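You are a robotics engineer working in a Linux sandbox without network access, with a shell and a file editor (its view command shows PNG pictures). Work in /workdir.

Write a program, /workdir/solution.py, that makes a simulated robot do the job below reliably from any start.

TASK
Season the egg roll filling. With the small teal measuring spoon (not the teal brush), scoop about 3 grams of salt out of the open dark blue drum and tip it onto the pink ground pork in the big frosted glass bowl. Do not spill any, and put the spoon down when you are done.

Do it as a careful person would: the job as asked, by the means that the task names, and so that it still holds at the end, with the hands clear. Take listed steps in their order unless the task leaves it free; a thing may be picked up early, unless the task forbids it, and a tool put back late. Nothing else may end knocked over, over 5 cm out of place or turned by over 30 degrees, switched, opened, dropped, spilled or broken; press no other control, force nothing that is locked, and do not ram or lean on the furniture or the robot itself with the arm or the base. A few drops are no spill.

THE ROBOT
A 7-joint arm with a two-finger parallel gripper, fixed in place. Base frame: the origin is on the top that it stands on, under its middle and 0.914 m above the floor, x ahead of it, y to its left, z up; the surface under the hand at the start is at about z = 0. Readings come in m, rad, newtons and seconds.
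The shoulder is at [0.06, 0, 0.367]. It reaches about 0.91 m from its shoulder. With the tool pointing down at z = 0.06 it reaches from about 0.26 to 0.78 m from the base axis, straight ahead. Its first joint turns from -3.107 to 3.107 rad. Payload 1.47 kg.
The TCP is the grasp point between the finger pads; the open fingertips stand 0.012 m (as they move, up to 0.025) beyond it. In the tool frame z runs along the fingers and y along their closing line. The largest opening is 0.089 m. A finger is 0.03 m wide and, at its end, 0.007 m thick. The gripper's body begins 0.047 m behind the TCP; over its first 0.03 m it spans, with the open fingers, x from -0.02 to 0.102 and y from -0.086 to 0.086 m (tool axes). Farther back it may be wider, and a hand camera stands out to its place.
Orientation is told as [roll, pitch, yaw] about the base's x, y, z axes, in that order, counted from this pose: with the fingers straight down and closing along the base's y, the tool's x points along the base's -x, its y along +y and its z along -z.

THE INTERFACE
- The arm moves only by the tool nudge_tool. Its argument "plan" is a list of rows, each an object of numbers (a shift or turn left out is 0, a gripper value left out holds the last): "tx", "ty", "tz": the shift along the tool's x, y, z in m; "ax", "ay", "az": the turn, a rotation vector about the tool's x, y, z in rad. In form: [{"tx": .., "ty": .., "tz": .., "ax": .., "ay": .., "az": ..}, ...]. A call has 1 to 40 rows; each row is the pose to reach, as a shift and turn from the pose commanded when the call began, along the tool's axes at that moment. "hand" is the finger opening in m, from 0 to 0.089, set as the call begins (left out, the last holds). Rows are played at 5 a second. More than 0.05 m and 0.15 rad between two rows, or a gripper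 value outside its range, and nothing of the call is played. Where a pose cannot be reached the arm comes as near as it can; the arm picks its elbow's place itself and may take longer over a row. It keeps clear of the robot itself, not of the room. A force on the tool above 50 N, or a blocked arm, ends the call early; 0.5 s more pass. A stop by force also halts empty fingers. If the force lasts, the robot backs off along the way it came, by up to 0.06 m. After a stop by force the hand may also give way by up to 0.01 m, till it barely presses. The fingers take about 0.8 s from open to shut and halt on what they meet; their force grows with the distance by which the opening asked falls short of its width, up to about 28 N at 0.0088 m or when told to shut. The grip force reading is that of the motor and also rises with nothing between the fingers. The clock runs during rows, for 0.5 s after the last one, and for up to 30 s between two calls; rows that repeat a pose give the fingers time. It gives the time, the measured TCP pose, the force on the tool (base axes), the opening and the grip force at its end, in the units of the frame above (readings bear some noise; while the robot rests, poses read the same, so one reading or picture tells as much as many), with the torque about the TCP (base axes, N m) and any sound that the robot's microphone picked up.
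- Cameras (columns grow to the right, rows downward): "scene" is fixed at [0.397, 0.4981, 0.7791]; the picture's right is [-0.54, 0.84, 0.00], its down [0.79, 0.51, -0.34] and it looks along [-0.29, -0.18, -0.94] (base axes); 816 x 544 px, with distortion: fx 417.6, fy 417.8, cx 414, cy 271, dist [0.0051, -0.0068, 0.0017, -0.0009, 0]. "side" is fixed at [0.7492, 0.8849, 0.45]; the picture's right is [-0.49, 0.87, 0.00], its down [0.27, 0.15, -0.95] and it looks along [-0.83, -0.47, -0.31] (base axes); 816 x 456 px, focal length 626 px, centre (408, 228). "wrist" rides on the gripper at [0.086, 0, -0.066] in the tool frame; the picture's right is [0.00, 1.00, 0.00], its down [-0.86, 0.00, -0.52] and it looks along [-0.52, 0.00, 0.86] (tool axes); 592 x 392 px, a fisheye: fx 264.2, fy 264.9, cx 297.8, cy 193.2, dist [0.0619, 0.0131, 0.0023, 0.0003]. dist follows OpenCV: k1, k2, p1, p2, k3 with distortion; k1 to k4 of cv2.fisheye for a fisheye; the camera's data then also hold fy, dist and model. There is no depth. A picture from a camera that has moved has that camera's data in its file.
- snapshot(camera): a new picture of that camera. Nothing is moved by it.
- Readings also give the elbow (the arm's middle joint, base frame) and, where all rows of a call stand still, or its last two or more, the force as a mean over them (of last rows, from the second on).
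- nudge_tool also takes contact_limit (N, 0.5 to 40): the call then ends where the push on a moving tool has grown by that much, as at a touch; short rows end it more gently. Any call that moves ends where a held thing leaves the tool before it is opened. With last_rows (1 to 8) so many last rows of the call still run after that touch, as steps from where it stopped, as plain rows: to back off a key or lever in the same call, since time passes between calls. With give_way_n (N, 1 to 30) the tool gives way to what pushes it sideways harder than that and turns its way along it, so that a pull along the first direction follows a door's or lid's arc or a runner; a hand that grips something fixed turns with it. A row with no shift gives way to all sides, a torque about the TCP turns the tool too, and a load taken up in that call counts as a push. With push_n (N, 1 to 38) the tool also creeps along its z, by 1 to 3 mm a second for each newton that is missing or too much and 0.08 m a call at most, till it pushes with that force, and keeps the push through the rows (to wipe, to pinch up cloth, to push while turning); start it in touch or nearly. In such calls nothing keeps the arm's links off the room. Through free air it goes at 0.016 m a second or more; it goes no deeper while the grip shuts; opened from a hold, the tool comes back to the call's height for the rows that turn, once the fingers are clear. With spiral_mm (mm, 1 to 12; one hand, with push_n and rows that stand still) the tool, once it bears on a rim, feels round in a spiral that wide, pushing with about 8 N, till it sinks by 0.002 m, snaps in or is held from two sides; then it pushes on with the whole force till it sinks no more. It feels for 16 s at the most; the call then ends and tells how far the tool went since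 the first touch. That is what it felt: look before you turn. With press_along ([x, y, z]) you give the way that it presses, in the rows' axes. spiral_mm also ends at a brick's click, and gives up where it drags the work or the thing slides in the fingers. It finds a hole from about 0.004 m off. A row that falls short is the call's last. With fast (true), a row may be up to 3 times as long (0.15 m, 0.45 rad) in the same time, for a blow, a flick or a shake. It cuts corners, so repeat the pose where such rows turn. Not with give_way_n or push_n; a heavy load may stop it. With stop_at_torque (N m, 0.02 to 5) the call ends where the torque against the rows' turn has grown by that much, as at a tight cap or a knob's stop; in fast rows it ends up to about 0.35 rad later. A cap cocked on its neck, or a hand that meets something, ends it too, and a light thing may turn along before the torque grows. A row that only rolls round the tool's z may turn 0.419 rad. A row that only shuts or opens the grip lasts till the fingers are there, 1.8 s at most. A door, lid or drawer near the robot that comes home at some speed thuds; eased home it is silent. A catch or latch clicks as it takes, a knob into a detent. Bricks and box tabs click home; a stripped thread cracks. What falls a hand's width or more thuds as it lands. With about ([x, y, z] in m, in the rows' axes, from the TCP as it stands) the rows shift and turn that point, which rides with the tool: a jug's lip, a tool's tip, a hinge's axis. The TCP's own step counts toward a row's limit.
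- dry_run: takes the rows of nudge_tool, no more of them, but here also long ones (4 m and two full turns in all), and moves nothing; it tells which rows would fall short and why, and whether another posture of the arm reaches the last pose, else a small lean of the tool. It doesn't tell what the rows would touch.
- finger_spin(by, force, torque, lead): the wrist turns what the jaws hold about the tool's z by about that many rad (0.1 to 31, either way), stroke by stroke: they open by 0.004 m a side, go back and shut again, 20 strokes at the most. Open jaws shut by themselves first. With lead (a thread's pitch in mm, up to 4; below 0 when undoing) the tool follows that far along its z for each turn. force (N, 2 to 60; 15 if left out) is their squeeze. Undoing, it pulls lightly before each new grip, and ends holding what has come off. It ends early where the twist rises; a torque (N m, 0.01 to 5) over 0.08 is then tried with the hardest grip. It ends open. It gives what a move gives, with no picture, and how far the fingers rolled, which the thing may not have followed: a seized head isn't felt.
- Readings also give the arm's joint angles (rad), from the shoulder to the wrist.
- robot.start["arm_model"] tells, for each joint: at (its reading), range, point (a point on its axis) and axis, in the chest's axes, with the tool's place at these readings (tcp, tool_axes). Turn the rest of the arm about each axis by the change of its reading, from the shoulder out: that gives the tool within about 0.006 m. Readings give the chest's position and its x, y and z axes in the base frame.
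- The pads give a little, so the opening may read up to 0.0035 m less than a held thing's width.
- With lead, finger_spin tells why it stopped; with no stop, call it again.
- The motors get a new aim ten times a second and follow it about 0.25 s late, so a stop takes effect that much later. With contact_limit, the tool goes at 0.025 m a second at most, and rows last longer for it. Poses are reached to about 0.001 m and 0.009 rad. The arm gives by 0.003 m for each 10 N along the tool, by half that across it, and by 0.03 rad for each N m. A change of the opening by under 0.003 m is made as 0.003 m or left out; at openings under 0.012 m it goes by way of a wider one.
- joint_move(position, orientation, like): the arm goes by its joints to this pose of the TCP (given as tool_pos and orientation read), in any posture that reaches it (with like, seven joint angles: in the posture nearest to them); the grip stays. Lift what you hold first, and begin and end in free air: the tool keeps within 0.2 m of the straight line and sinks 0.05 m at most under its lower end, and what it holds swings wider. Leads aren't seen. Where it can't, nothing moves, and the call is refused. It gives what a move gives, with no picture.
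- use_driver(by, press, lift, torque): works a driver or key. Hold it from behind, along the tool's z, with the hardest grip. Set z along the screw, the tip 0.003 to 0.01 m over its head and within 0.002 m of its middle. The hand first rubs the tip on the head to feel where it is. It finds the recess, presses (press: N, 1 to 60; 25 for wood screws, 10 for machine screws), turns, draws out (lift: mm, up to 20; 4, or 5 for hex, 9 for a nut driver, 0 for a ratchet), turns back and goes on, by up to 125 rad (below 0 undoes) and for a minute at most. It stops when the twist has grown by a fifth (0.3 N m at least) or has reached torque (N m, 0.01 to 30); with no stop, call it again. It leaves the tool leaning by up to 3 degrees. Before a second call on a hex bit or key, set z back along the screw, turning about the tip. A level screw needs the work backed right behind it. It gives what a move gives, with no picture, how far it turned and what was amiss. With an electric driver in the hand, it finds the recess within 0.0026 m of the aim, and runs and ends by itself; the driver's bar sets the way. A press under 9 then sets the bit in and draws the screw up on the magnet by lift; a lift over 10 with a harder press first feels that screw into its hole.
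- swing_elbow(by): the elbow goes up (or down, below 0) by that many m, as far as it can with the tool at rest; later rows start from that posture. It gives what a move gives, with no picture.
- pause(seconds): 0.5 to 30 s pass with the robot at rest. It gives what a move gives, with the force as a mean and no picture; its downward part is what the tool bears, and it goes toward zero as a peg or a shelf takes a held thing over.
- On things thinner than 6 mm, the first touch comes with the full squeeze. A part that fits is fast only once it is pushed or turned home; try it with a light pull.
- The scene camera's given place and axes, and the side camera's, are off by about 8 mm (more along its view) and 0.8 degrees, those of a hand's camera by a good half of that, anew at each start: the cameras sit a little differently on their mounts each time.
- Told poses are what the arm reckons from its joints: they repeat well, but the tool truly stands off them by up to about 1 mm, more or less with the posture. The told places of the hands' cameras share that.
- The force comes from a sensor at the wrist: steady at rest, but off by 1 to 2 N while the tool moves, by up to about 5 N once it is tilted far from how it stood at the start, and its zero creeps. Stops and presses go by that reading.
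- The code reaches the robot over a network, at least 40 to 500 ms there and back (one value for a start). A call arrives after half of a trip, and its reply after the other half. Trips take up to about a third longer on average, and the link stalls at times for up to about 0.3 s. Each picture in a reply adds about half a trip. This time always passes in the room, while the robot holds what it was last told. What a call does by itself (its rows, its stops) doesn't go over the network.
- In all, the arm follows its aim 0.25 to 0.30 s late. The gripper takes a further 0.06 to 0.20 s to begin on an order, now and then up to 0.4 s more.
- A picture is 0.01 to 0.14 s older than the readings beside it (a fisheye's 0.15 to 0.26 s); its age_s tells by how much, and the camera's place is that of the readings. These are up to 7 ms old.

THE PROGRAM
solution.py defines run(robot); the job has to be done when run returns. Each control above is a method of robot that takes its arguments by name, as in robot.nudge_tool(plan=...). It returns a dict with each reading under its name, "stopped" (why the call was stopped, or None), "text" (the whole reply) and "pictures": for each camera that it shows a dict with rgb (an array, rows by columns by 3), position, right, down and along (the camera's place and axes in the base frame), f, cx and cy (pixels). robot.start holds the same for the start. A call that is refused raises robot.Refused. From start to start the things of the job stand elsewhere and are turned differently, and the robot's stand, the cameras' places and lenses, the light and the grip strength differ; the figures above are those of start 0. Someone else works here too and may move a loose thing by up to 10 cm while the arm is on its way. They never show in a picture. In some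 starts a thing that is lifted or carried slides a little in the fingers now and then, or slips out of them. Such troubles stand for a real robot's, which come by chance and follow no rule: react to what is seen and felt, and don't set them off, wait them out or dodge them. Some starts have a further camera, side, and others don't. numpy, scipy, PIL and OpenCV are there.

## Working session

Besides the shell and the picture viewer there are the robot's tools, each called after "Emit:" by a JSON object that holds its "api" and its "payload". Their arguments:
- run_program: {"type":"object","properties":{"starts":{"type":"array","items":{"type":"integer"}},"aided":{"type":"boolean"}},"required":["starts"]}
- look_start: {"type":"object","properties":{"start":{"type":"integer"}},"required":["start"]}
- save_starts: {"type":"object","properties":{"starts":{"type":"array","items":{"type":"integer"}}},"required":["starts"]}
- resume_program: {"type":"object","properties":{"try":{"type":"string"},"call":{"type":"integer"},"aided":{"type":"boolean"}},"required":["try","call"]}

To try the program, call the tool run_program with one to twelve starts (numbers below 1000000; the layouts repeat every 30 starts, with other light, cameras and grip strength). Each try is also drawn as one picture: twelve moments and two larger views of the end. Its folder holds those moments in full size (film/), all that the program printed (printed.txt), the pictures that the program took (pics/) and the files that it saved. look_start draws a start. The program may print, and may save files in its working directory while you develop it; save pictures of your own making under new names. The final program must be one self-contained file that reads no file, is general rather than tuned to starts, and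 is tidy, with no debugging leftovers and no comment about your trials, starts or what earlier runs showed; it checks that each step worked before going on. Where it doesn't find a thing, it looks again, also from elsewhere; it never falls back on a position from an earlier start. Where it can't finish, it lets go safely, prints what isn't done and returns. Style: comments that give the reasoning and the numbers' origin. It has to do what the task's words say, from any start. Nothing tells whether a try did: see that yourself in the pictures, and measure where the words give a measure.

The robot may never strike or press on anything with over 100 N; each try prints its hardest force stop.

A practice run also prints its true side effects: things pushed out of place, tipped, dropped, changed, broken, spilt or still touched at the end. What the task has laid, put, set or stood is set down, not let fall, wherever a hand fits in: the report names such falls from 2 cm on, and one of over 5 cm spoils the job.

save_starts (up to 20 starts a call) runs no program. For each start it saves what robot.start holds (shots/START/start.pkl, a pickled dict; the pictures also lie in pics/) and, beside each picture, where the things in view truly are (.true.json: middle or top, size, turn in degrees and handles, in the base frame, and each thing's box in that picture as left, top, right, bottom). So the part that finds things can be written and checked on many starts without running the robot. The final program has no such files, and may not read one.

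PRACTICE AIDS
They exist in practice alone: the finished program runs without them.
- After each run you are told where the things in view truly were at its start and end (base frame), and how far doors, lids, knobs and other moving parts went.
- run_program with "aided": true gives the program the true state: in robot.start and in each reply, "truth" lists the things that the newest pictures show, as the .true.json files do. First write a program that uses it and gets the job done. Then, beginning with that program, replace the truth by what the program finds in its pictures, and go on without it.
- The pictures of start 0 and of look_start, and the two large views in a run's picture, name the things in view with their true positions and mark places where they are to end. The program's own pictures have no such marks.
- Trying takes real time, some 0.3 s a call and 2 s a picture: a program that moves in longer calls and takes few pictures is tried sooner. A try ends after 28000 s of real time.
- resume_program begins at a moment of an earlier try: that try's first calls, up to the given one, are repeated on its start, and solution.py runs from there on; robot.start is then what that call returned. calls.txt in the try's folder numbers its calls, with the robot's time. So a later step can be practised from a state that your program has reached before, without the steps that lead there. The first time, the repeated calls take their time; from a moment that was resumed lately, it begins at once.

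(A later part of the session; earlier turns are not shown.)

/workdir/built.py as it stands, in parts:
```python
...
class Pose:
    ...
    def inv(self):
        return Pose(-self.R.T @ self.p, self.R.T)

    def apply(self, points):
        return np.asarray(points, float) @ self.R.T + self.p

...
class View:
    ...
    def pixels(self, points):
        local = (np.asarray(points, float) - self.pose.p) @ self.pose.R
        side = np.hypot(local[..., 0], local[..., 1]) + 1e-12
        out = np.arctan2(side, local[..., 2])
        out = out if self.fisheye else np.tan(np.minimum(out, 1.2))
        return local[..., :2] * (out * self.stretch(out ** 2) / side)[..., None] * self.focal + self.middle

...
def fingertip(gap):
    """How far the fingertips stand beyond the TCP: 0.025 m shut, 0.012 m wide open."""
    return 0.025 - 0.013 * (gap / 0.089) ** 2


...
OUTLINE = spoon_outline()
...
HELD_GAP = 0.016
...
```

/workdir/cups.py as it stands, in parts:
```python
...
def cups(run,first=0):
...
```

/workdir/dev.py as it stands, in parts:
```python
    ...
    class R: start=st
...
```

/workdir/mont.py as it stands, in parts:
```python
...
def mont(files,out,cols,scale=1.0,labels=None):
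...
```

Emit:
{"api": "run_program", "payload": {"starts": [90,91,92,93,94,95,96,97]}}

```text
start 90: the program ran to its end; ended at 236 s after 137 calls; force stops 1, the hardest at 50 N; side effects: none; picture: runs/022_start90/film.png
truly, at the start (base frame, m): teal measuring spoon middle [0.027, 0.458, 0.003], turned 39.0 degrees; salt drum middle [0.26, 0.46, 0.064], turned 0.0 degrees; frosted glass bowl middle [0.02, 0.676, 0.078], turned 0.0 degrees; cornstarch lid middle [-0.245, 0.247, 0.148], turned 0.0 degrees; teal pastry brush middle [-0.112, 0.391, 0.062], turned 109.0 degrees; brush cup middle [-0.105, 0.375, 0.038], turned 0.0 degrees; cornstarch canister middle [-0.245, 0.247, 0.076], turned 0.0 degrees; oyster sauce cap middle [-0.426, 0.25, 0.29], turned 112.0 degrees; egg roll wrapper middle [0.041, 0.26, 0.005], its own corners [[-0.057, 0.177, 0.003], [0.12, 0.161, 0.005], [0.136, 0.339, 0.005], [-0.041, 0.355, 0.004]], 100% lying open; egg roll wrapper middle [0.038, 0.258, 0.003], its own corners [[-0.056, 0.172, 0.002], [0.121, 0.162, 0.002], [0.132, 0.34, 0.003], [-0.046, 0.35, 0.002]], 100% lying open; egg roll wrapper middle [0.043, 0.255, 0.004], its own corners [[-0.04, 0.158, 0.004], [0.137, 0.17, 0.004], [0.126, 0.348, 0.004], [-0.052, 0.336, 0.004]], 100% lying open; egg roll wrapper middle [0.044, 0.259, 0.002], its own corners [[-0.043, 0.165, 0.002], [0.135, 0.171, 0.001], [0.13, 0.349, 0.002], [-0.048, 0.343, 0.002]], 100% lying open; egg roll wrapper middle [0.041, 0.257, 0.001], its own corners [[-0.051, 0.168, 0.001], [0.128, 0.164, 0.001], [0.132, 0.343, 0.001], [-0.047, 0.346, 0.001]], 100% lying open; big fluted bowl middle [-0.297, 0.511, 0.054], turned 0.0 degrees; carrot piece middle [-0.149, 0.597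, 0.02], turned 100.0 degrees; carrot piece middle [-0.136, 0.624, 0.023], turned 20.0 degrees
truly, at the end (base frame, m): teal measuring spoon middle [0.139, 0.51, 0.003], turned -131.0 degrees; salt drum middle [0.26, 0.46, 0.064], turned 0.0 degrees; frosted glass bowl middle [0.02, 0.676, 0.078], turned 0.0 degrees; teal pastry brush middle [-0.112, 0.391, 0.062], turned 109.0 degrees; brush cup middle [-0.105, 0.375, 0.038], turned 0.0 degrees; egg roll wrapper middle [0.041, 0.26, 0.005], its own corners [[-0.057, 0.177, 0.003], [0.12, 0.161, 0.005], [0.136, 0.339, 0.005], [-0.041, 0.355, 0.004]], 100% lying open; egg roll wrapper middle [0.043, 0.255, 0.004], its own corners [[-0.04, 0.158, 0.004], [0.137, 0.17, 0.004], [0.126, 0.348, 0.004], [-0.052, 0.336, 0.004]], 100% lying open; egg roll wrapper middle [0.044, 0.259, 0.002], its own corners [[-0.043, 0.165, 0.002], [0.135, 0.171, 0.001], [0.13, 0.349, 0.002], [-0.048, 0.343, 0.002]], 100% lying open
64 survey ; 83 begin ; 90 begin (0.24, 'swing', [0.0, 0.0, 0.0, 0.0]); 103 touch_down -0.0003; 109 pick True; 125 begin (0.44, 'tr', [0.325, 0.571, 0.012]); 133 touch_down 0.0024; 137 put_down ; 142 find_spoon_again ; 148 begin (0.44, 'swing', [0.08, 0.0, 0.79, 0.0]); 161 touch_down -0.002; 167 pick True; 174 begin (0.39, 'tr', [2.62, 0.96]); 176 follow [0.0, 0.001, 0.0]; stroke 0.0030 2.89; 193 begin (0.34, 'tr', None); 194 check_spoon_in_hand 0.0024; 194 follow [0.0015, 0.0015, 0.0]; bowl [0.074 0.63  0.179] 3.18; 208 turn_over ; 216 begin (0.09, 'swing', [0.173, 0.545, 0.012]); 225 touch_down 0.0025; 230 put_down ; 234 find_spoon_again ; About 2.9 g of salt are on the pork, and the spoon is put down.

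start 91: the program ran to its end; ended at 295 s after 140 calls; force stops 0; side effects: none; picture: runs/022_start91/film.png
truly, at the start (base frame, m): teal measuring spoon middle [-0.002, 0.443, 0.003], turned -112.0 degrees; salt drum middle [0.26, 0.46, 0.064], turned 0.0 degrees; frosted glass bowl middle [0.02, 0.676, 0.078], turned 0.0 degrees; egg roll middle [0.237, 0.27, 0.018], turned 87.0 degrees; egg roll middle [0.282, 0.27, 0.018], turned 90.0 degrees; egg roll middle [0.327, 0.27, 0.018], turned 93.0 degrees; egg roll middle [0.372, 0.27, 0.018], turned 96.0 degrees; steel tray middle [0.33, 0.27, 0.009], turned 0.0 degrees; egg roll wrapper middle [0.041, 0.26, 0.005], its own corners [[-0.057, 0.177, 0.003], [0.12, 0.161, 0.005], [0.136, 0.339, 0.005], [-0.041, 0.355, 0.004]], 100% lying open; egg roll wrapper middle [0.043, 0.255, 0.004], its own corners [[-0.04, 0.158, 0.004], [0.137, 0.17, 0.004], [0.126, 0.348, 0.004], [-0.052, 0.336, 0.004]], 100% lying open; egg roll wrapper middle [0.044, 0.259, 0.002], its own corners [[-0.043, 0.165, 0.002], [0.135, 0.171, 0.001], [0.13, 0.349, 0.002], [-0.048, 0.343, 0.002]], 100% lying open; egg roll wrapper middle [0.038, 0.258, 0.003], its own corners [[-0.056, 0.172, 0.002], [0.121, 0.162, 0.002], [0.132, 0.34, 0.003], [-0.046, 0.35, 0.002]], 100% lying open
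truly, at the end (base frame, m): teal measuring spoon middle [0.107, 0.497, 0.003], turned -140.0 degrees; salt drum middle [0.26, 0.46, 0.064], turned 0.0 degrees; frosted glass bowl middle [0.02, 0.676, 0.078], turned 0.0 degrees; teal pastry brush middle [-0.112, 0.391, 0.062], turned 109.0 degrees; brush cup middle [-0.105, 0.375, 0.038], turned 0.0 degrees; cornstarch lid middle [-0.245, 0.247, 0.148], turned 0.0 degrees; egg roll wrapper middle [0.041, 0.26, 0.005], its own corners [[-0.057, 0.177, 0.003], [0.12, 0.161, 0.005], [0.136, 0.339, 0.005], [-0.041, 0.355, 0.004]], 100% lying open; egg roll wrapper middle [0.038, 0.258, 0.003], its own corners [[-0.056, 0.172, 0.002], [0.121, 0.162, 0.002], [0.132, 0.34, 0.003], [-0.046, 0.35, 0.002]], 100% lying open; egg roll wrapper middle [0.043, 0.255, 0.004], its own corners [[-0.04, 0.158, 0.004], [0.137, 0.17, 0.004], [0.126, 0.348, 0.004], [-0.052, 0.336, 0.004]], 100% lying open; egg roll wrapper middle [0.044, 0.259, 0.002], its own corners [[-0.043, 0.165, 0.002], [0.135, 0.171, 0.001], [0.13, 0.349, 0.002], [-0.048, 0.343, 0.002]], 100% lying open
62 survey ; 83 begin ; 91 begin (0.31, 'swing', [0.05, 3.14, -0.35, 0.0]); 106 touch_down -0.0023; 112 pick True; 118 begin (0.53, 'tr', [0.145, 0.455, 0.012]); 126 touch_down 0.0036; 131 put_down ; 137 find_spoon_again ; 150 begin (0.22, 'swing', [0.08, 0.0, 0.79, 0.0]); 165 touch_down -0.0025; 170 pick True; 179 begin (0.31, 'tr', [0.0, 0.96]); 180 follow [-0.001, -0.001, 0.0]; stroke 0.0030 1.34; stroke 0.0038 1.36; stroke 0.0048 1.40; stroke 0.0061 1.64; stroke 0.0076 2.02; stroke 0.0080 2.87; 256 begin (0.36, 'tr', None); 257 check_spoon_in_hand 0.005; 257 follow [-0.0015, -0.0015, 0.0]; bowl [0.072 0.627 0.178] 2.87; 269 turn_over ; 274 begin (-0.11, 'tr', [0.148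, 0.527, 0.012]); 282 touch_down 0.0035; 287 put_down ; 293 find_spoon_again ; About 2.9 g of salt are on the pork, and the spoon is put down.

start 92: the program ran to its end; ended at 257 s after 128 calls; force stops 0; side effects: none; picture: runs/022_start92/film.png
truly, at the start (base frame, m): teal measuring spoon middle [0.019, 0.431, 0.003], turned 125.0 degrees; salt drum middle [0.26, 0.46, 0.064], turned 0.0 degrees; frosted glass bowl middle [0.02, 0.676, 0.078], turned 0.0 degrees; egg roll middle [0.237, 0.27, 0.018], turned 87.0 degrees; egg roll middle [0.282, 0.27, 0.018], turned 90.0 degrees; egg roll middle [0.327, 0.27, 0.018], turned 93.0 degrees; steel tray middle [0.33, 0.27, 0.009], turned 0.0 degrees; egg roll middle [0.372, 0.27, 0.018], turned 96.0 degrees
truly, at the end (base frame, m): teal measuring spoon middle [0.109, 0.489, 0.003], turned -145.0 degrees; salt drum middle [0.26, 0.46, 0.064], turned 0.0 degrees; frosted glass bowl middle [0.02, 0.676, 0.078], turned 0.0 degrees; teal pastry brush middle [-0.112, 0.391, 0.062], turned 109.0 degrees; brush cup middle [-0.105, 0.375, 0.038], turned 0.0 degrees; cornstarch lid middle [-0.245, 0.247, 0.148], turned 0.0 degrees; egg roll wrapper middle [0.041, 0.26, 0.005], its own corners [[-0.057, 0.177, 0.003], [0.12, 0.161, 0.005], [0.136, 0.339, 0.005], [-0.041, 0.355, 0.004]], 100% lying open; egg roll wrapper middle [0.038, 0.258, 0.003], its own corners [[-0.056, 0.172, 0.002], [0.121, 0.162, 0.002], [0.132, 0.34, 0.003], [-0.046, 0.35, 0.002]], 100% lying open; egg roll wrapper middle [0.043, 0.255, 0.004], its own corners [[-0.04, 0.158, 0.004], [0.137, 0.17, 0.004], [0.126, 0.348, 0.004], [-0.052, 0.336, 0.004]], 100% lying open; egg roll wrapper middle [0.044,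 0.259, 0.002], its own corners [[-0.043, 0.165, 0.002], [0.135, 0.171, 0.001], [0.13, 0.349, 0.002], [-0.048, 0.343, 0.002]], 100% lying open; egg roll wrapper middle [0.041, 0.257, 0.001], its own corners [[-0.051, 0.168, 0.001], [0.128, 0.164, 0.001], [0.132, 0.343, 0.001], [-0.047, 0.346, 0.001]], 100% lying open
56 survey ; 77 begin ; 83 begin (0.38, 'swing', [0.05, 0.0, -0.35, 0.0]); 96 touch_down -0.0013; 102 pick True; 119 begin (0.56, 'swing', [-0.025, 0.426, 0.012]); 127 touch_down 0.0023; 132 put_down ; 137 find_spoon_again ; 146 begin (0.24, 'swing', [0.08, 0.0, 0.79, 0.0]); 160 touch_down -0.0016; 166 pick True; 175 begin (0.16, 'tr', [1.83, 0.96]); 176 follow [0.001, 0.0, 0.0]; stroke 0.0030 2.55; stroke 0.0032 2.70; stroke 0.0037 2.89; 218 begin (0.12, 'tr', None); 219 check_spoon_in_hand 0.0027; 219 follow [0.0, 0.003, 0.0]; bowl [0.078 0.633 0.179] 3.15; 231 turn_over ; 236 begin (-0.16, 'tr', [0.149, 0.516, 0.012]); 245 touch_down 0.0036; 249 put_down ; 254 find_spoon_again ; About 2.9 g of salt are on the pork, and the spoon is put down.

start 93: the program ran to its end; ended at 580 s after 283 calls; force stops 0; side effects: none; picture: runs/022_start93/film.png
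truly, at the start (base frame, m): teal measuring spoon middle [0.263, 0.403, 0.003], turned -151.0 degrees; salt drum middle [0.438, 0.212, 0.064], turned -45.0 degrees; frosted glass bowl middle [0.421, 0.535, 0.078], turned -45.0 degrees; egg roll middle [0.32, 0.063, 0.018], turned 45.0 degrees; egg roll middle [0.351, 0.031, 0.018], turned 48.0 degrees; egg roll middle [0.288, 0.094, 0.018], turned 42.0 degrees; egg roll middle [0.383, -0.001, 0.018], turned 51.0 degrees; steel tray middle [0.354, 0.028, 0.009], turned -45.0 degrees; egg middle [0.656, 0.089, 0.025], turned -56.0 degrees; egg middle [0.7, 0.048, 0.025], turned -88.0 degrees; egg roll wrapper middle [0.141, 0.226, 0.005], its own corners [[0.014, 0.236, 0.003], [0.128, 0.1, 0.005], [0.266, 0.214, 0.005], [0.151, 0.351, 0.004]], 100% lying open; white plate middle [0.709, 0.094, 0.012], turned -45.0 degrees; egg roll wrapper middle [0.143, 0.222, 0.002], its own corners [[0.016, 0.218, 0.002], [0.146, 0.096, 0.001], [0.268, 0.226, 0.002], [0.138, 0.348, 0.002]], 100% lying open; egg roll wrapper middle [0.14, 0.22, 0.004], its own corners [[0.013, 0.211, 0.004], [0.147, 0.094, 0.004], [0.264, 0.228, 0.004], [0.13, 0.345, 0.004]], 100% lying open; egg roll wrapper middle [0.139, 0.226, 0.003], its own corners [[0.011, 0.232, 0.002], [0.13, 0.1, 0.002], [0.263, 0.218, 0.003], [0.144, 0.351, 0.002]], 100% lying open; egg roll wrapper middle [0.14, 0.223, 0.001], its own corners [[0.012, 0.225, 0.001], [0.136, 0.097, 0.001], [0.265, 0.22, 0.001], [0.141, 0.348, 0.001]], 100% lying open
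truly, at the end (base frame, m): teal measuring spoon middle [0.279, 0.385, 0.003], turned -81.0 degrees; salt drum middle [0.438, 0.212, 0.064], turned -45.0 degrees; frosted glass bowl middle [0.421, 0.535, 0.078], turned -45.0 degrees; teal pastry brush middle [0.127, 0.426, 0.062], turned 64.0 degrees; cornstarch lid middle [-0.069, 0.419, 0.148], turned -45.0 degrees; brush cup middle [0.12, 0.41, 0.038], turned -45.0 degrees; egg roll wrapper middle [0.141, 0.226, 0.005], its own corners [[0.014, 0.236, 0.003], [0.128, 0.1, 0.005], [0.266, 0.214, 0.005], [0.151, 0.351, 0.004]], 100% lying open; egg roll wrapper middle [0.139, 0.226, 0.003], its own corners [[0.011, 0.232, 0.002], [0.13, 0.1, 0.002], [0.263, 0.218, 0.003], [0.144, 0.351, 0.002]], 100% lying open; egg roll wrapper middle [0.14, 0.22, 0.004], its own corners [[0.013, 0.211, 0.004], [0.147, 0.094, 0.004], [0.264, 0.228, 0.004], [0.13, 0.345, 0.004]], 100% lying open; egg roll wrapper middle [0.143, 0.222, 0.002], its own corners [[0.016, 0.218, 0.002], [0.146, 0.096, 0.001], [0.268, 0.226, 0.002], [0.138, 0.348, 0.002]], 100% lying open
66 survey ; 87 begin ; 95 begin (0.26, 'swing', [0.07, 3.14, -0.35, 0.0]); 111 touch_down -0.002; 117 pick !the spoon slipped out of the fingers; Mishap: the spoon slipped out of the fingers.
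124 find_spoon_again ; 126 begin ; 132 begin (0.21, 'swing', [0.03, 3.14, 0.0, 0.0]); 148 touch_down -0.0011; 154 pick True; 160 begin (0.47, 'tr', [0.351, 0.294, 0.012]); 168 touch_down 0.0035; 173 put_down ; 179 find_spoon_again ; 188 begin (0.17, 'swing', [0.08, 0.0, 0.79, 0.0]); 203 touch_down -0.0022; 209 pick True; 232 begin (0.38, 'swing', [2.09, 0.96]); 234 check_spoon_in_hand 0.015; 234 follow [0.002, -0.001, 0.0]; 242 begin (0.38, 'tr', [2.09, 0.96]); 243 follow [-0.001, 0.0, 0.0]; stroke 0.0030 2.01; stroke 0.0034 1.97; 278 check_spoon_in_hand 0.0117; stroke 0.0040 2.01; 284 begin (0.76, 'tr', [0.522, 0.276, 0.012]); 293 touch_down 0.0016; 298 put_down ; 304 find_spoon_again ; 308 begin (0.44, 'tr', [0.08, 0.0, 0.79, 0.0]); 324 touch_down -0.0016; 329 pick !the spoon slipped out of the fingers; 329 renew_grasp !the spoon slipped out of the fingers; Mishap: the spoon slipped out of the fingers.
336 find_spoon_again ; 340 begin (0.23, 'tr', [0.08, 0.0, 0.79, 0.0]); 355 touch_down -0.0017; 361 pick !the spoon slipped out of the fingers; Mishap: the spoon slipped out of the fingers.
368 find_spoon_again ; 372 begin (-0.08, 'tr', [0.08, 0.0, 0.66, 0.0]); 387 touch_down -0.0016; 394 pick True; 402 begin (0.38, 'tr', [2.36, 0.96]); 404 follow [0.0, -0.001, 0.0]; 416 check_spoon_in_hand 0.0054; stroke 0.0030 0.83; 428 check_spoon_in_hand 0.0067; stroke 0.0044 0.81; stroke 0.0060 1.33; 452 check_spoon_in_hand 0.0039; stroke 0.0068 2.16; 464 check_spoon_in_hand 0.0057; stroke 0.0071 1.92; stroke 0.0078 2.86; 483 begin (0.77, 'tr', [0.538, 0.249, 0.012]); 491 touch_down 0.0039; 497 put_down ; 502 find_spoon_again ; 506 begin (0.44, 'tr', [0.08, 0.0, 0.79, 0.0]); 522 touch_down -0.0019; 528 pick True; 529 check_spoon_in_hand 0.0041; 529 renew_grasp True; 536 begin (0.34,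 'tr', None); 538 check_spoon_in_hand 0.0055; 538 follow [0.0, 0.0015, 0.0]; bowl [0.428 0.465 0.177] 2.77; 552 check_spoon_in_hand 0.006; 552 turn_over ; 558 begin (0.01, 'tr', [0.274, 0.436, 0.012]); 567 touch_down 0.0024; 572 put_down ; 578 find_spoon_again ; About 2.7 g of salt are on the pork, and the spoon is put down.

start 94: the program ran to its end; ended at 475 s after 206 calls; force stops 0; side effects: none; picture: runs/022_start94/film.png
truly, at the start (base frame, m): teal measuring spoon middle [0.32, 0.285, 0.003], turned -20.0 degrees; salt drum middle [0.474, 0.177, 0.064], turned -45.0 degrees; frosted glass bowl middle [0.457, 0.499, 0.078], turned -45.0 degrees; teal pastry brush middle [0.162, 0.391, 0.062], turned 64.0 degrees; cornstarch lid middle [-0.034, 0.383, 0.148], turned -45.0 degrees; big fluted bowl middle [0.116, 0.607, 0.054], turned -45.0 degrees; brush cup middle [0.155, 0.375, 0.038], turned -45.0 degrees; carrot piece middle [0.281, 0.563, 0.02], turned 55.0 degrees; carrot piece middle [0.31, 0.573, 0.023], turned -25.0 degrees; oyster sauce cap middle [-0.16, 0.513, 0.29], turned 67.0 degrees; cornstarch canister middle [-0.034, 0.383, 0.076], turned -45.0 degrees; garlic powder lid middle [0.265, 0.675, 0.008], turned -45.0 degrees; oyster sauce bottle middle [-0.16, 0.513, 0.147], turned 67.0 degrees; egg roll wrapper middle [0.177, 0.19, 0.005], its own corners [[0.049, 0.201, 0.003], [0.163, 0.065, 0.005], [0.301, 0.179, 0.005], [0.186, 0.315, 0.004]], 100% lying open; egg roll wrapper middle [0.174, 0.19, 0.003], its own corners [[0.046, 0.197, 0.002], [0.165, 0.064, 0.002], [0.298, 0.183, 0.003], [0.179, 0.316, 0.002]], 100% lying open; egg roll wrapper middle [0.175, 0.185, 0.004], its own corners [[0.048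, 0.176, 0.004], [0.182, 0.059, 0.004], [0.3, 0.193, 0.004], [0.165, 0.31, 0.004]], 100% lying open
truly, at the end (base frame, m): teal measuring spoon middle [0.32, 0.294, 0.003], turned -83.0 degrees; salt drum middle [0.474, 0.177, 0.064], turned -45.0 degrees; frosted glass bowl middle [0.457, 0.499, 0.078], turned -45.0 degrees; teal pastry brush middle [0.162, 0.391, 0.062], turned 64.0 degrees; brush cup middle [0.155, 0.375, 0.038], turned -45.0 degrees; egg roll wrapper middle [0.177, 0.19, 0.005], its own corners [[0.049, 0.201, 0.003], [0.163, 0.065, 0.005], [0.301, 0.179, 0.005], [0.186, 0.315, 0.004]], 100% lying open; egg roll wrapper middle [0.175, 0.185, 0.004], its own corners [[0.048, 0.176, 0.004], [0.182, 0.059, 0.004], [0.3, 0.193, 0.004], [0.165, 0.31, 0.004]], 100% lying open; egg roll wrapper middle [0.179, 0.187, 0.002], its own corners [[0.051, 0.182, 0.002], [0.181, 0.061, 0.001], [0.303, 0.191, 0.002], [0.173, 0.312, 0.002]], 100% lying open; egg roll wrapper middle [0.174, 0.19, 0.003], its own corners [[0.046, 0.197, 0.002], [0.165, 0.064, 0.002], [0.298, 0.183, 0.003], [0.179, 0.316, 0.002]], 100% lying open; egg roll middle [0.323, 0.059, 0.018], turned 42.0 degrees; egg roll wrapper middle [0.175, 0.188, 0.001], its own corners [[0.047, 0.19, 0.001], [0.171, 0.061, 0.001], [0.3, 0.185, 0.001], [0.176, 0.313, 0.001]], 100% lying open
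77 survey ; 99 begin ; 105 begin (0.43, 'swing', [0.05, 3.14, 0.0, 0.0]); 121 touch_down -0.002; 127 pick True; 136 begin (0.68, 'tr', [0.262, 0.385, 0.012]); 144 touch_down 0.0031; 149 put_down ; 155 find_spoon_again ; 165 begin (0.37, 'swing', [0.08, 0.0, 0.79, 0.0]); 182 touch_down -0.0024; 189 pick True; 200 begin (0.32, 'tr', [2.36, 0.96]); 201 follow [0.001, -0.001, 0.0]; stroke 0.0030 1.93; stroke 0.0034 1.69; stroke 0.0042 2.10; stroke 0.0045 2.43; stroke 0.0047 2.50; stroke 0.0052 2.70; stroke 0.0060 2.79; 296 begin (0.02, 'tr', None); 297 check_spoon_in_hand 0.002; 297 follow [0.0015, 0.0, 0.0]; bowl [0.455 0.432 0.258] 2.98; 303 turn_over !the arm fell short of its way; Mishap: the arm fell short of its way.
313 begin (-0.1, 'tr', [0.316, 0.4, 0.012]); 322 touch_down 0.0038; 327 put_down ; 399 survey ; 423 begin (0.27, 'tr', [0.08, 0.0, 0.79, 0.0]); 441 touch_down -0.0022; 447 pick True; 452 begin (0.43, 'tr', [0.314, 0.343, 0.012]); 461 touch_down 0.0023; 466 put_down ; 472 find_spoon_again ; About 2.8 g of salt are on the pork, and the spoon is put down.

start 95: the program ran to its end; ended at 348 s after 167 calls; force stops 0; side effects: none; picture: runs/022_start95/film.png
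truly, at the start (base frame, m): teal measuring spoon middle [0.002, 0.496, 0.003], turned -24.0 degrees; salt drum middle [0.26, 0.46, 0.064], turned 0.0 degrees; frosted glass bowl middle [0.02, 0.676, 0.078], turned 0.0 degrees; egg roll middle [0.237, 0.27, 0.018], turned 87.0 degrees; egg roll middle [0.282, 0.27, 0.018], turned 90.0 degrees; egg roll middle [0.327, 0.27, 0.018], turned 93.0 degrees; egg roll middle [0.372, 0.27, 0.018], turned 96.0 degrees; steel tray middle [0.33, 0.27, 0.009], turned 0.0 degrees; egg roll wrapper middle [0.041, 0.26, 0.005], its own corners [[-0.057, 0.177, 0.003], [0.12, 0.161, 0.005], [0.136, 0.339, 0.005], [-0.041, 0.355, 0.004]], 100% lying open; egg roll wrapper middle [0.043, 0.255, 0.004], its own corners [[-0.04, 0.158, 0.004], [0.137, 0.17, 0.004], [0.126, 0.348, 0.004], [-0.052, 0.336, 0.004]], 100% lying open; egg roll wrapper middle [0.044, 0.259, 0.002], its own corners [[-0.043, 0.165, 0.002], [0.135, 0.171, 0.001], [0.13, 0.349, 0.002], [-0.048, 0.343, 0.002]], 100% lying open; egg roll wrapper middle [0.038, 0.258, 0.003], its own corners [[-0.056, 0.172, 0.002], [0.121, 0.162, 0.002], [0.132, 0.34, 0.003], [-0.046, 0.35, 0.002]], 100% lying open; egg middle [0.502, 0.527, 0.025], turned -11.0 degrees
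truly, at the end (base frame, m): teal measuring spoon middle [0.085, 0.434, 0.003], turned -71.0 degrees; salt drum middle [0.26, 0.461, 0.064], turned 0.0 degrees; frosted glass bowl middle [0.02, 0.676, 0.078], turned 0.0 degrees; teal pastry brush middle [-0.112, 0.391, 0.062], turned 109.0 degrees; brush cup middle [-0.105, 0.375, 0.038], turned 0.0 degrees; egg roll wrapper middle [0.041, 0.26, 0.005], its own corners [[-0.057, 0.177, 0.003], [0.12, 0.161, 0.005], [0.136, 0.339, 0.005], [-0.041, 0.355, 0.004]], 100% lying open; egg roll wrapper middle [0.043, 0.255, 0.004], its own corners [[-0.04, 0.158, 0.004], [0.137, 0.17, 0.004], [0.126, 0.348, 0.004], [-0.052, 0.336, 0.004]], 100% lying open; egg roll wrapper middle [0.044, 0.259, 0.002], its own corners [[-0.043, 0.165, 0.002], [0.135, 0.171, 0.001], [0.13, 0.349, 0.002], [-0.048, 0.343, 0.002]], 100% lying open; egg roll middle [0.237, 0.27, 0.018], turned 87.0 degrees
56 survey ; 76 begin ; 82 begin (0.16, 'swing', [0.09, 3.14, -0.7, 0.0]); 96 touch_down -0.0016; 101 pick True; 109 begin (0.64, 'tr', [-0.051, 0.473, 0.012]); 117 touch_down 0.0018; 122 put_down ; 126 find_spoon_again ; 136 begin (0.28, 'swing', [0.08, 0.0, 0.79, 0.0]); 149 touch_down 0.0039; 154 pick False; 162 find_spoon_again ; 170 begin (0.25, 'swing', [0.08, 0.0, 0.79, 0.0]); 185 touch_down -0.0014; 190 pick True; 199 begin (0.38, 'tr', [2.62, 0.96]); 200 follow [0.002, 0.001, 0.0]; stroke 0.0030 0.26; stroke 0.0047 0.66; stroke 0.0059 0.89; stroke 0.0072 1.20; stroke 0.0080 1.47; stroke 0.0090 2.49; stroke 0.0092 2.51; stroke 0.0097 2.69; stroke 0.0105 2.96; 309 begin (0.33, 'tr', None); 310 check_spoon_in_hand 0.0024; 310 follow [0.0015, 0.0015, 0.0]; bowl [0.07  0.631 0.179] 3.07; 324 turn_over ; 328 begin (-0.06, 'tr', [0.069, 0.482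, 0.012]); 336 touch_down 0.0039; 341 put_down ; 346 find_spoon_again ; About 3.0 g of salt are on the pork, and the spoon is put down.

start 96: the program ran to its end; ended at 622 s after 363 calls; force stops 0; side effects: none; picture: runs/022_start96/film.png
truly, at the start (base frame, m): teal measuring spoon middle [0.39, 0.327, 0.003], turned -33.0 degrees; salt drum middle [0.474, 0.177, 0.064], turned -45.0 degrees; frosted glass bowl middle [0.457, 0.499, 0.078], turned -45.0 degrees; egg roll middle [0.419, -0.036, 0.018], turned 51.0 degrees; egg roll middle [0.387, -0.005, 0.018], turned 48.0 degrees; egg roll middle [0.355, 0.027, 0.018], turned 45.0 degrees; steel tray middle [0.389, -0.007, 0.009], turned -45.0 degrees; egg roll middle [0.323, 0.059, 0.018], turned 42.0 degrees; egg middle [0.692, 0.054, 0.025], turned -56.0 degrees; egg middle [0.735, 0.013, 0.025], turned -88.0 degrees; white plate middle [0.745, 0.059, 0.012], turned -45.0 degrees; kitchen scale middle [0.651, -0.226, 0.009], turned -45.0 degrees
truly, at the end (base frame, m): teal measuring spoon middle [0.38, 0.297, 0.003], turned 166.0 degrees; salt drum middle [0.474, 0.177, 0.064], turned -45.0 degrees; frosted glass bowl middle [0.457, 0.499, 0.078], turned -45.0 degrees; teal pastry brush middle [0.162, 0.391, 0.062], turned 64.0 degrees; brush cup middle [0.155, 0.375, 0.038], turned -45.0 degrees; cornstarch lid middle [-0.034, 0.383, 0.148], turned -45.0 degrees; egg roll wrapper middle [0.177, 0.19, 0.005], its own corners [[0.049, 0.201, 0.003], [0.163, 0.065, 0.005], [0.301, 0.179, 0.005], [0.186, 0.315, 0.004]], 100% lying open; egg roll wrapper middle [0.175, 0.185, 0.004], its own corners [[0.048, 0.176, 0.004], [0.182, 0.059, 0.004], [0.3, 0.193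, 0.004], [0.165, 0.31, 0.004]], 100% lying open; egg roll wrapper middle [0.174, 0.19, 0.003], its own corners [[0.046, 0.197, 0.002], [0.165, 0.064, 0.002], [0.298, 0.183, 0.003], [0.179, 0.316, 0.002]], 100% lying open; egg roll wrapper middle [0.179, 0.187, 0.002], its own corners [[0.051, 0.182, 0.002], [0.181, 0.061, 0.001], [0.303, 0.191, 0.002], [0.173, 0.312, 0.002]], 100% lying open; egg roll wrapper middle [0.175, 0.188, 0.001], its own corners [[0.047, 0.19, 0.001], [0.171, 0.061, 0.001], [0.3, 0.185, 0.001], [0.176, 0.313, 0.001]], 100% lying open
56 survey ; 78 begin ; 78 begin ; 87 begin (0.04, 'swing', [0.298, 0.301, 0.014]); 99 touch_down -0.001; 104 slide True; 111 find_spoon_again ; 111 begin ; 111 begin ; 128 begin (0.11, 'swing', [0.346, 0.278, 0.011]); 129 slide False; 150 find_spoon_again ; 150 begin ; 150 begin ; 164 begin (0.16, 'swing', [0.345, 0.302, 0.018]); 176 touch_down -0.0038; 180 slide True; 188 find_spoon_again ; 188 begin ; 201 begin (-0.12, 'swing', [0.0, 0.0, -0.7, 0.0]); 215 touch_down -0.0031; 220 pick True; 220 begin ; 220 put_down !found no place to put the spoon down; Mishap: found no place to put the spoon down.
220 begin ; 220 put_down !found no place to put the spoon down; 293 survey ; 312 begin ; 319 begin (0.42, 'swing', [0.05, 0.0, 0.0, 0.0]); 332 touch_down -0.0008; 337 pick !the spoon slipped out of the fingers; Mishap: the spoon slipped out of the fingers.
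343 find_spoon_again ; 345 begin ; 350 begin (0.43, 'swing', [0.05, 0.0, 0.0, 0.0]); 364 touch_down -0.001; 369 pick True; 380 begin (0.58, 'tr', [0.286, 0.331, 0.012]); 388 touch_down 0.0015; 392 put_down ; 397 find_spoon_again ; 406 begin (0.26, 'swing', [0.08, 0.0, 0.79, 0.0]); 419 touch_down -0.0013; 423 pick !the spoon slipped out of the fingers; Mishap: the spoon slipped out of the fingers.
430 find_spoon_again ; 436 begin (0.06, 'swing', [0.08, 0.0, 0.79, 0.0]); 450 touch_down -0.0016; 455 pick True; 496 begin (0.36, 'swing', [5.5, 0.96]); 497 check_spoon_in_hand 0.0097; 497 follow [-0.001, -0.001, 0.0]; 509 check_spoon_in_hand 0.005; stroke 0.0030 2.53; stroke 0.0032 2.50; 531 check_spoon_in_hand 0.0027; stroke 0.0037 3.05; 537 begin (0.09, 'tr', [0.435, 0.278, 0.012]); 546 touch_down 0.0027; 550 put_down ; 555 find_spoon_again ; 558 begin (0.12, 'tr', [0.08, 0.0, 0.79, 0.0]); 572 touch_down -0.0022; 578 pick True; 579 renew_grasp True; 585 begin (0.34, 'tr', None); 586 check_spoon_in_hand 0.004; 586 follow [-0.003, -0.0015, 0.0]; bowl [0.458 0.434 0.177] 3.56; 598 check_spoon_in_hand 0.0046; 598 turn_over ; 602 begin (-0.22, 'tr', [0.428, 0.285, 0.012]); 610 touch_down 0.0024; 615 put_down ; 620 find_spoon_again ; About 3.2 g of salt are on the pork, and the spoon is put down.

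start 97: the program ran to its end; ended at 604 s after 292 calls; force stops 0; side effects: none; picture: runs/022_start97/film.png
truly, at the start (base frame, m): teal measuring spoon middle [0.086, 0.462, 0.003], turned 125.0 degrees; salt drum middle [0.26, 0.46, 0.064], turned 0.0 degrees; frosted glass bowl middle [0.02, 0.676, 0.078], turned 0.0 degrees; teal pastry brush middle [-0.112, 0.391, 0.062], turned 109.0 degrees; brush cup middle [-0.105, 0.375, 0.038], turned 0.0 degrees; cornstarch lid middle [-0.245, 0.247, 0.148], turned 0.0 degrees; cornstarch canister middle [-0.245, 0.247, 0.076], turned 0.0 degrees; egg roll wrapper middle [0.041, 0.26, 0.005], its own corners [[-0.057, 0.177, 0.003], [0.12, 0.161, 0.005], [0.136, 0.339, 0.005], [-0.041, 0.355, 0.004]], 100% lying open; egg roll wrapper middle [0.038, 0.258, 0.003], its own corners [[-0.056, 0.172, 0.002], [0.121, 0.162, 0.002], [0.132, 0.34, 0.003], [-0.046, 0.35, 0.002]], 100% lying open; egg roll wrapper middle [0.043, 0.255, 0.004], its own corners [[-0.04, 0.158, 0.004], [0.137, 0.17, 0.004], [0.126, 0.348, 0.004], [-0.052, 0.336, 0.004]], 100% lying open; egg roll wrapper middle [0.044, 0.259, 0.002], its own corners [[-0.043, 0.165, 0.002], [0.135, 0.171, 0.001], [0.13, 0.349, 0.002], [-0.048, 0.343, 0.002]], 100% lying open; egg roll wrapper middle [0.041, 0.257, 0.001], its own corners [[-0.051, 0.168, 0.001], [0.128, 0.164, 0.001], [0.132, 0.343, 0.001], [-0.047, 0.346, 0.001]], 100% lying open; big fluted bowl middle [-0.297, 0.511, 0.054], turned 0.0 degrees; carrot piece middle [-0.136, 0.624, 0.023], turned 20.0 degrees; oyster sauce cap middle [-0.426, 0.25, 0.29], turned 112.0 degrees; onion piece middle [-0.072, 0.668, 0.022], turned 30.0 degrees
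truly, at the end (base frame, m): teal measuring spoon middle [0.1, 0.436, 0.003], turned -55.0 degrees; salt drum middle [0.26, 0.46, 0.064], turned 0.0 degrees; frosted glass bowl middle [0.02, 0.676, 0.078], turned 0.0 degrees; teal pastry brush middle [-0.112, 0.391, 0.062], turned 109.0 degrees; egg roll middle [0.237, 0.27, 0.018], turned 87.0 degrees; egg roll wrapper middle [0.041, 0.26, 0.005], its own corners [[-0.057, 0.177, 0.003], [0.12, 0.161, 0.005], [0.136, 0.339, 0.005], [-0.041, 0.355, 0.004]], 100% lying open; egg roll wrapper middle [0.043, 0.255, 0.004], its own corners [[-0.04, 0.158, 0.004], [0.137, 0.17, 0.004], [0.126, 0.348, 0.004], [-0.052, 0.336, 0.004]], 100% lying open; brush cup middle [-0.105, 0.375, 0.038], turned 0.0 degrees; egg roll wrapper middle [0.044, 0.259, 0.002], its own corners [[-0.043, 0.165, 0.002], [0.135, 0.171, 0.001], [0.13, 0.349, 0.002], [-0.048, 0.343, 0.002]], 100% lying open; egg roll wrapper middle [0.038, 0.258, 0.003], its own corners [[-0.056, 0.172, 0.002], [0.121, 0.162, 0.002], [0.132, 0.34, 0.003], [-0.046, 0.35, 0.002]], 100% lying open; egg roll wrapper middle [0.041, 0.257, 0.001], its own corners [[-0.051, 0.168, 0.001], [0.128, 0.164, 0.001], [0.132, 0.343, 0.001], [-0.047, 0.346, 0.001]], 100% lying open; egg roll middle [0.282, 0.27, 0.018], turned 90.0 degrees
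truly, parts that move: kitchen scale tare button slides from 0 (shut) to 2 (open) mm: -0 at the start, -0 to -0 on the way, -0 at the end
100 survey ; 123 begin ; 132 begin (0.28, 'swing', [0.05, 0.0, -0.35, 0.0]); 148 touch_down -0.0016; 155 pick True; 172 begin (0.52, 'swing', [0.369, 0.502, 0.012]); 180 touch_down 0.0047; 185 put_down ; 191 find_spoon_again ; 198 begin (0.25, 'swing', [0.08, 0.0, 0.79, 0.0]); 214 touch_down -0.0024; 219 pick !the spoon slipped out of the fingers; Mishap: the spoon slipped out of the fingers.
228 find_spoon_again ; 236 begin (0.19, 'swing', [0.08, 0.0, 0.79, 0.0]); 252 touch_down -0.0022; 258 pick True; 267 begin (0.38, 'tr', [2.62, 0.96]); 268 check_spoon_in_hand 0.0042; 268 follow [0.0, 0.001, 0.0]; 280 check_spoon_in_hand 0.003; stroke 0.0030 1.56; 292 check_spoon_in_hand 0.0076; stroke 0.0036 2.49; stroke 0.0038 3.40; 308 begin (0.34, 'tr', None); 320 check_spoon_in_hand 0.0046; 320 turn_over ; 327 begin (0.39, 'tr', [2.62, 0.96]); 328 follow [0.001, 0.0, 0.0]; 340 check_spoon_in_hand 0.0048; stroke 0.0036 0.75; stroke 0.0047 1.63; stroke 0.0053 2.15; stroke 0.0056 2.08; stroke 0.0062 2.63; 395 begin (0.74, 'tr', [0.31, 0.533, 0.012]); 404 touch_down 0.0034; 409 put_down ; 415 find_spoon_again ; 419 begin (0.44, 'tr', [0.08, 0.0, 0.79, 0.0]); 435 touch_down -0.0025; 440 pick !the spoon slipped out of the fingers; 440 renew_grasp !the spoon slipped out of the fingers; Mishap: the spoon slipped out of the fingers.
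448 find_spoon_again ; 452 begin (0.44, 'tr', [0.08, 0.0, 0.79, 0.0]); 468 touch_down -0.0023; 473 pick !the spoon slipped out of the fingers; Mishap: the spoon slipped out of the fingers.
481 find_spoon_again ; 485 begin (0.38, 'tr', [0.08, 0.0, 0.79, 0.0]); 501 touch_down -0.0025; 507 pick True; 516 begin (0.4, 'tr', [2.88, 0.96]); 518 follow [-0.001, 0.0, 0.0]; 530 check_spoon_in_hand 0.0026; stroke 0.0030 2.51; stroke 0.0032 2.61; stroke 0.0037 2.95; 561 begin (0.31, 'tr', None); 562 check_spoon_in_hand 0.0022; 562 follow [0.0, 0.0015, 0.0]; bowl [0.07  0.625 0.189] 3.12; 577 turn_over ; 582 begin (0.12, 'tr', [0.071, 0.474, 0.012]); 591 touch_down 0.0021; 596 put_down ; 601 find_spoon_again ; About 3.0 g of salt are on the pork, and the spoon is put down.
```

```bash
cd /workdir && timeout 570 python cups.py 022_start93 022_start97 022_start94 2>&1 | tail -3
```

```text
(no output)
```

View /workdir/v/a.png

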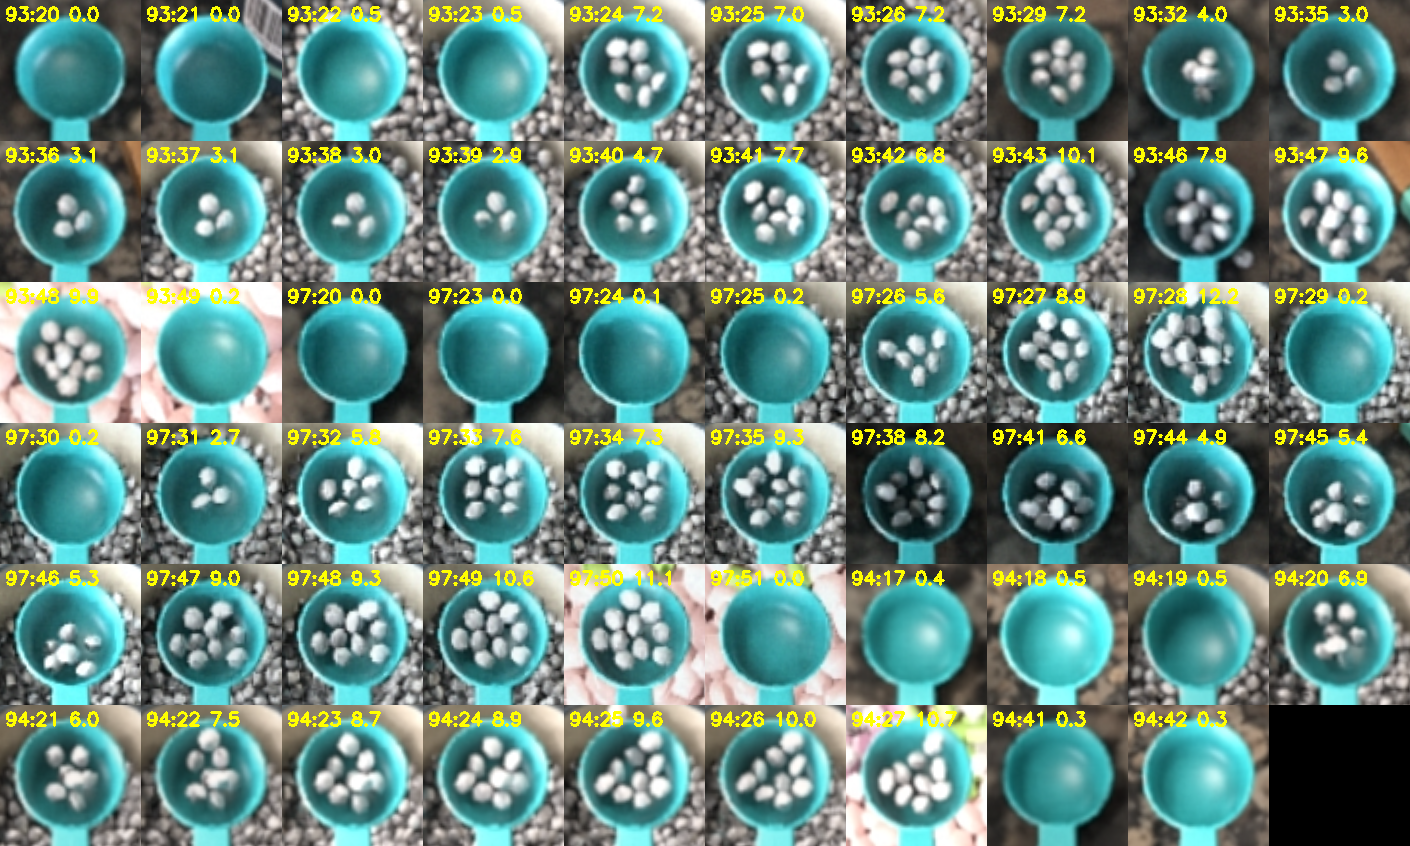

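```bash
cd /workdir && cat > sl.py <<'E'
from cups import *
for r in sys.argv[1:]:
  for run in sorted(glob.glob('runs/'+r+'*')):
    T=[float(l.split()[1]) for l in open(run+'/calls.txt') if l.split()[-1]=='snapshot']
    print(run);out=[]
    for k,v,p in cups(run):
        h=v.tool.inv()@p;c=h.inv().apply([-0.013,0,fingertip(HELD_GAP)])
        if p.p[2]<.05: continue
        lean=np.degrees(np.arctan2(h.R[2,0],-h.R[2,2]))
        out.append(f"{T[k-1]:.0f}s b{-c[0]*1000:.0f} h{c[2]*1000:.0f} l{lean:.0f}")
    print(' | '.join(out))
E
timeout 570 python sl.py 022_start93 022_start97 022_start96 019_start60 019_start53 022_start94
```

```text
runs/022_start93
211s b74 h-4 l40 | 234s b61 h-3 l42 | 243s b60 h-5 l43 | 255s b60 h-6 l44 | 267s b60 h-6 l44 | 279s b48 h-3 l44 | 395s b77 h-4 l34 | 404s b76 h-4 l34 | 416s b71 h-4 l35 | 428s b65 h-3 l36 | 440s b64 h-4 l36 | 453s b61 h-4 l37 | 465s b55 h-1 l37 | 477s b55 h1 l34 | 529s b74 h-5 l43 | 538s b69 h-4 l44 | 552s b63 h-4 l44
runs/022_start97
259s b77 h-3 l40 | 268s b73 h-3 l41 | 281s b69 h-2 l41 | 293s b63 h-2 l44 | 305s b63 h-4 l47 | 321s b59 h-3 l47 | 328s b58 h-3 l47 | 340s b54 h-2 l48 | 353s b54 h-1 l48 | 365s b54 h-1 l48 | 377s b54 h-1 l48 | 390s b54 h-1 l48 | 509s b77 h-2 l40 | 518s b76 h-2 l39 | 530s b74 h-3 l41 | 542s b74 h-2 l41 | 554s b74 h-2 l41 | 562s b74 h-3 l42 | 577s b73 h-2 l42
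runs/022_start96
456s b74 h-3 l40 | 497s b65 h-3 l41 | 509s b60 h2 l39 | 520s b60 h3 l38 | 531s b58 h4 l38 | 579s b73 h-4 l40 | 586s b73 h-2 l41 | 598s b68 h-4 l43
runs/019_start60
178s b69 h-3 l42 | 188s b69 h-3 l42 | 200s b69 h-3 l41 | 211s b63 h-3 l43 | 223s b60 h-2 l43 | 234s b60 h-1 l43 | 246s b52 h2 l42 | 259s b52 h3 l41 | 376s b71 h-3 l40 | 384s b71 h-3 l40 | 395s b67 h-3 l41 | 403s b68 h-4 l43 | 406s b68 h-3 l43 | 412s b68 h-4 l43 | 426s b69 h-4 l43 | 440s b65 h-4 l43 | 455s b65 h-4 l43
runs/019_start53
255s b78 h0 l37 | 276s b68 h-6 l42 | 288s b68 h-6 l42 | 296s b58 h1 l42 | 299s b59 h3 l41 | 304s b59 h2 l42 | 307s b56 h6 l39 | 313s b56 h6 l39 | 316s b56 h6 l40 | 322s b56 h6 l39 | 325s b56 h6 l40
runs/022_start94
190s b74 h-3 l41 | 201s b74 h-3 l41 | 214s b73 h-3 l40 | 226s b73 h-3 l40 | 238s b73 h-3 l40 | 251s b73 h-3 l40 | 263s b73 h-3 l40 | 276s b73 h-3 l40 | 288s b73 h-2 l40 | 298s b73 h-3 l42 | 449s b74 h-4 l41
```

```bash
cd /workdir && cat > x.py <<'E'
from cups import *
ims=[];L=[]
for r,ks in (('019_start53',None),('022_start96',None)):
    C=[c for c in cups('runs/'+r) if c[2].p[2]>.05]
    for k,v,p in (C[-11:][::2] if '53' in r else C[-8:-3]):
        h=v.tool.inv()@p;c=h.inv().apply([-0.013,0,fingertip(HELD_GAP)])
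        im=cv2.resize(v.rgb[60:392,258:338,::-1],None,fx=3,fy=3,interpolation=cv2.INTER_CUBIC)
        for q in v.pixels(p.apply(OUTLINE)): cv2.circle(im,tuple(((q-[258,60]+.5)*3).astype(int)),1,(0,0,255),-1)
        for s in (1,-1):
          for x in (-.015,.015):
            q=v.pixels(v.tool.apply([x,s*.007,fingertip(.014)]));cv2.circle(im,tuple(((q-[258,60]+.5)*3).astype(int)),3,(0,255,255),-1)
        ims.append(im);L.append(f"b{-c[0]*1000:.0f} h{c[2]*1000:.0f}")
mont(ims,'v/a.png',11,.62,L)
E
python x.py
```

```text
(no output)
```

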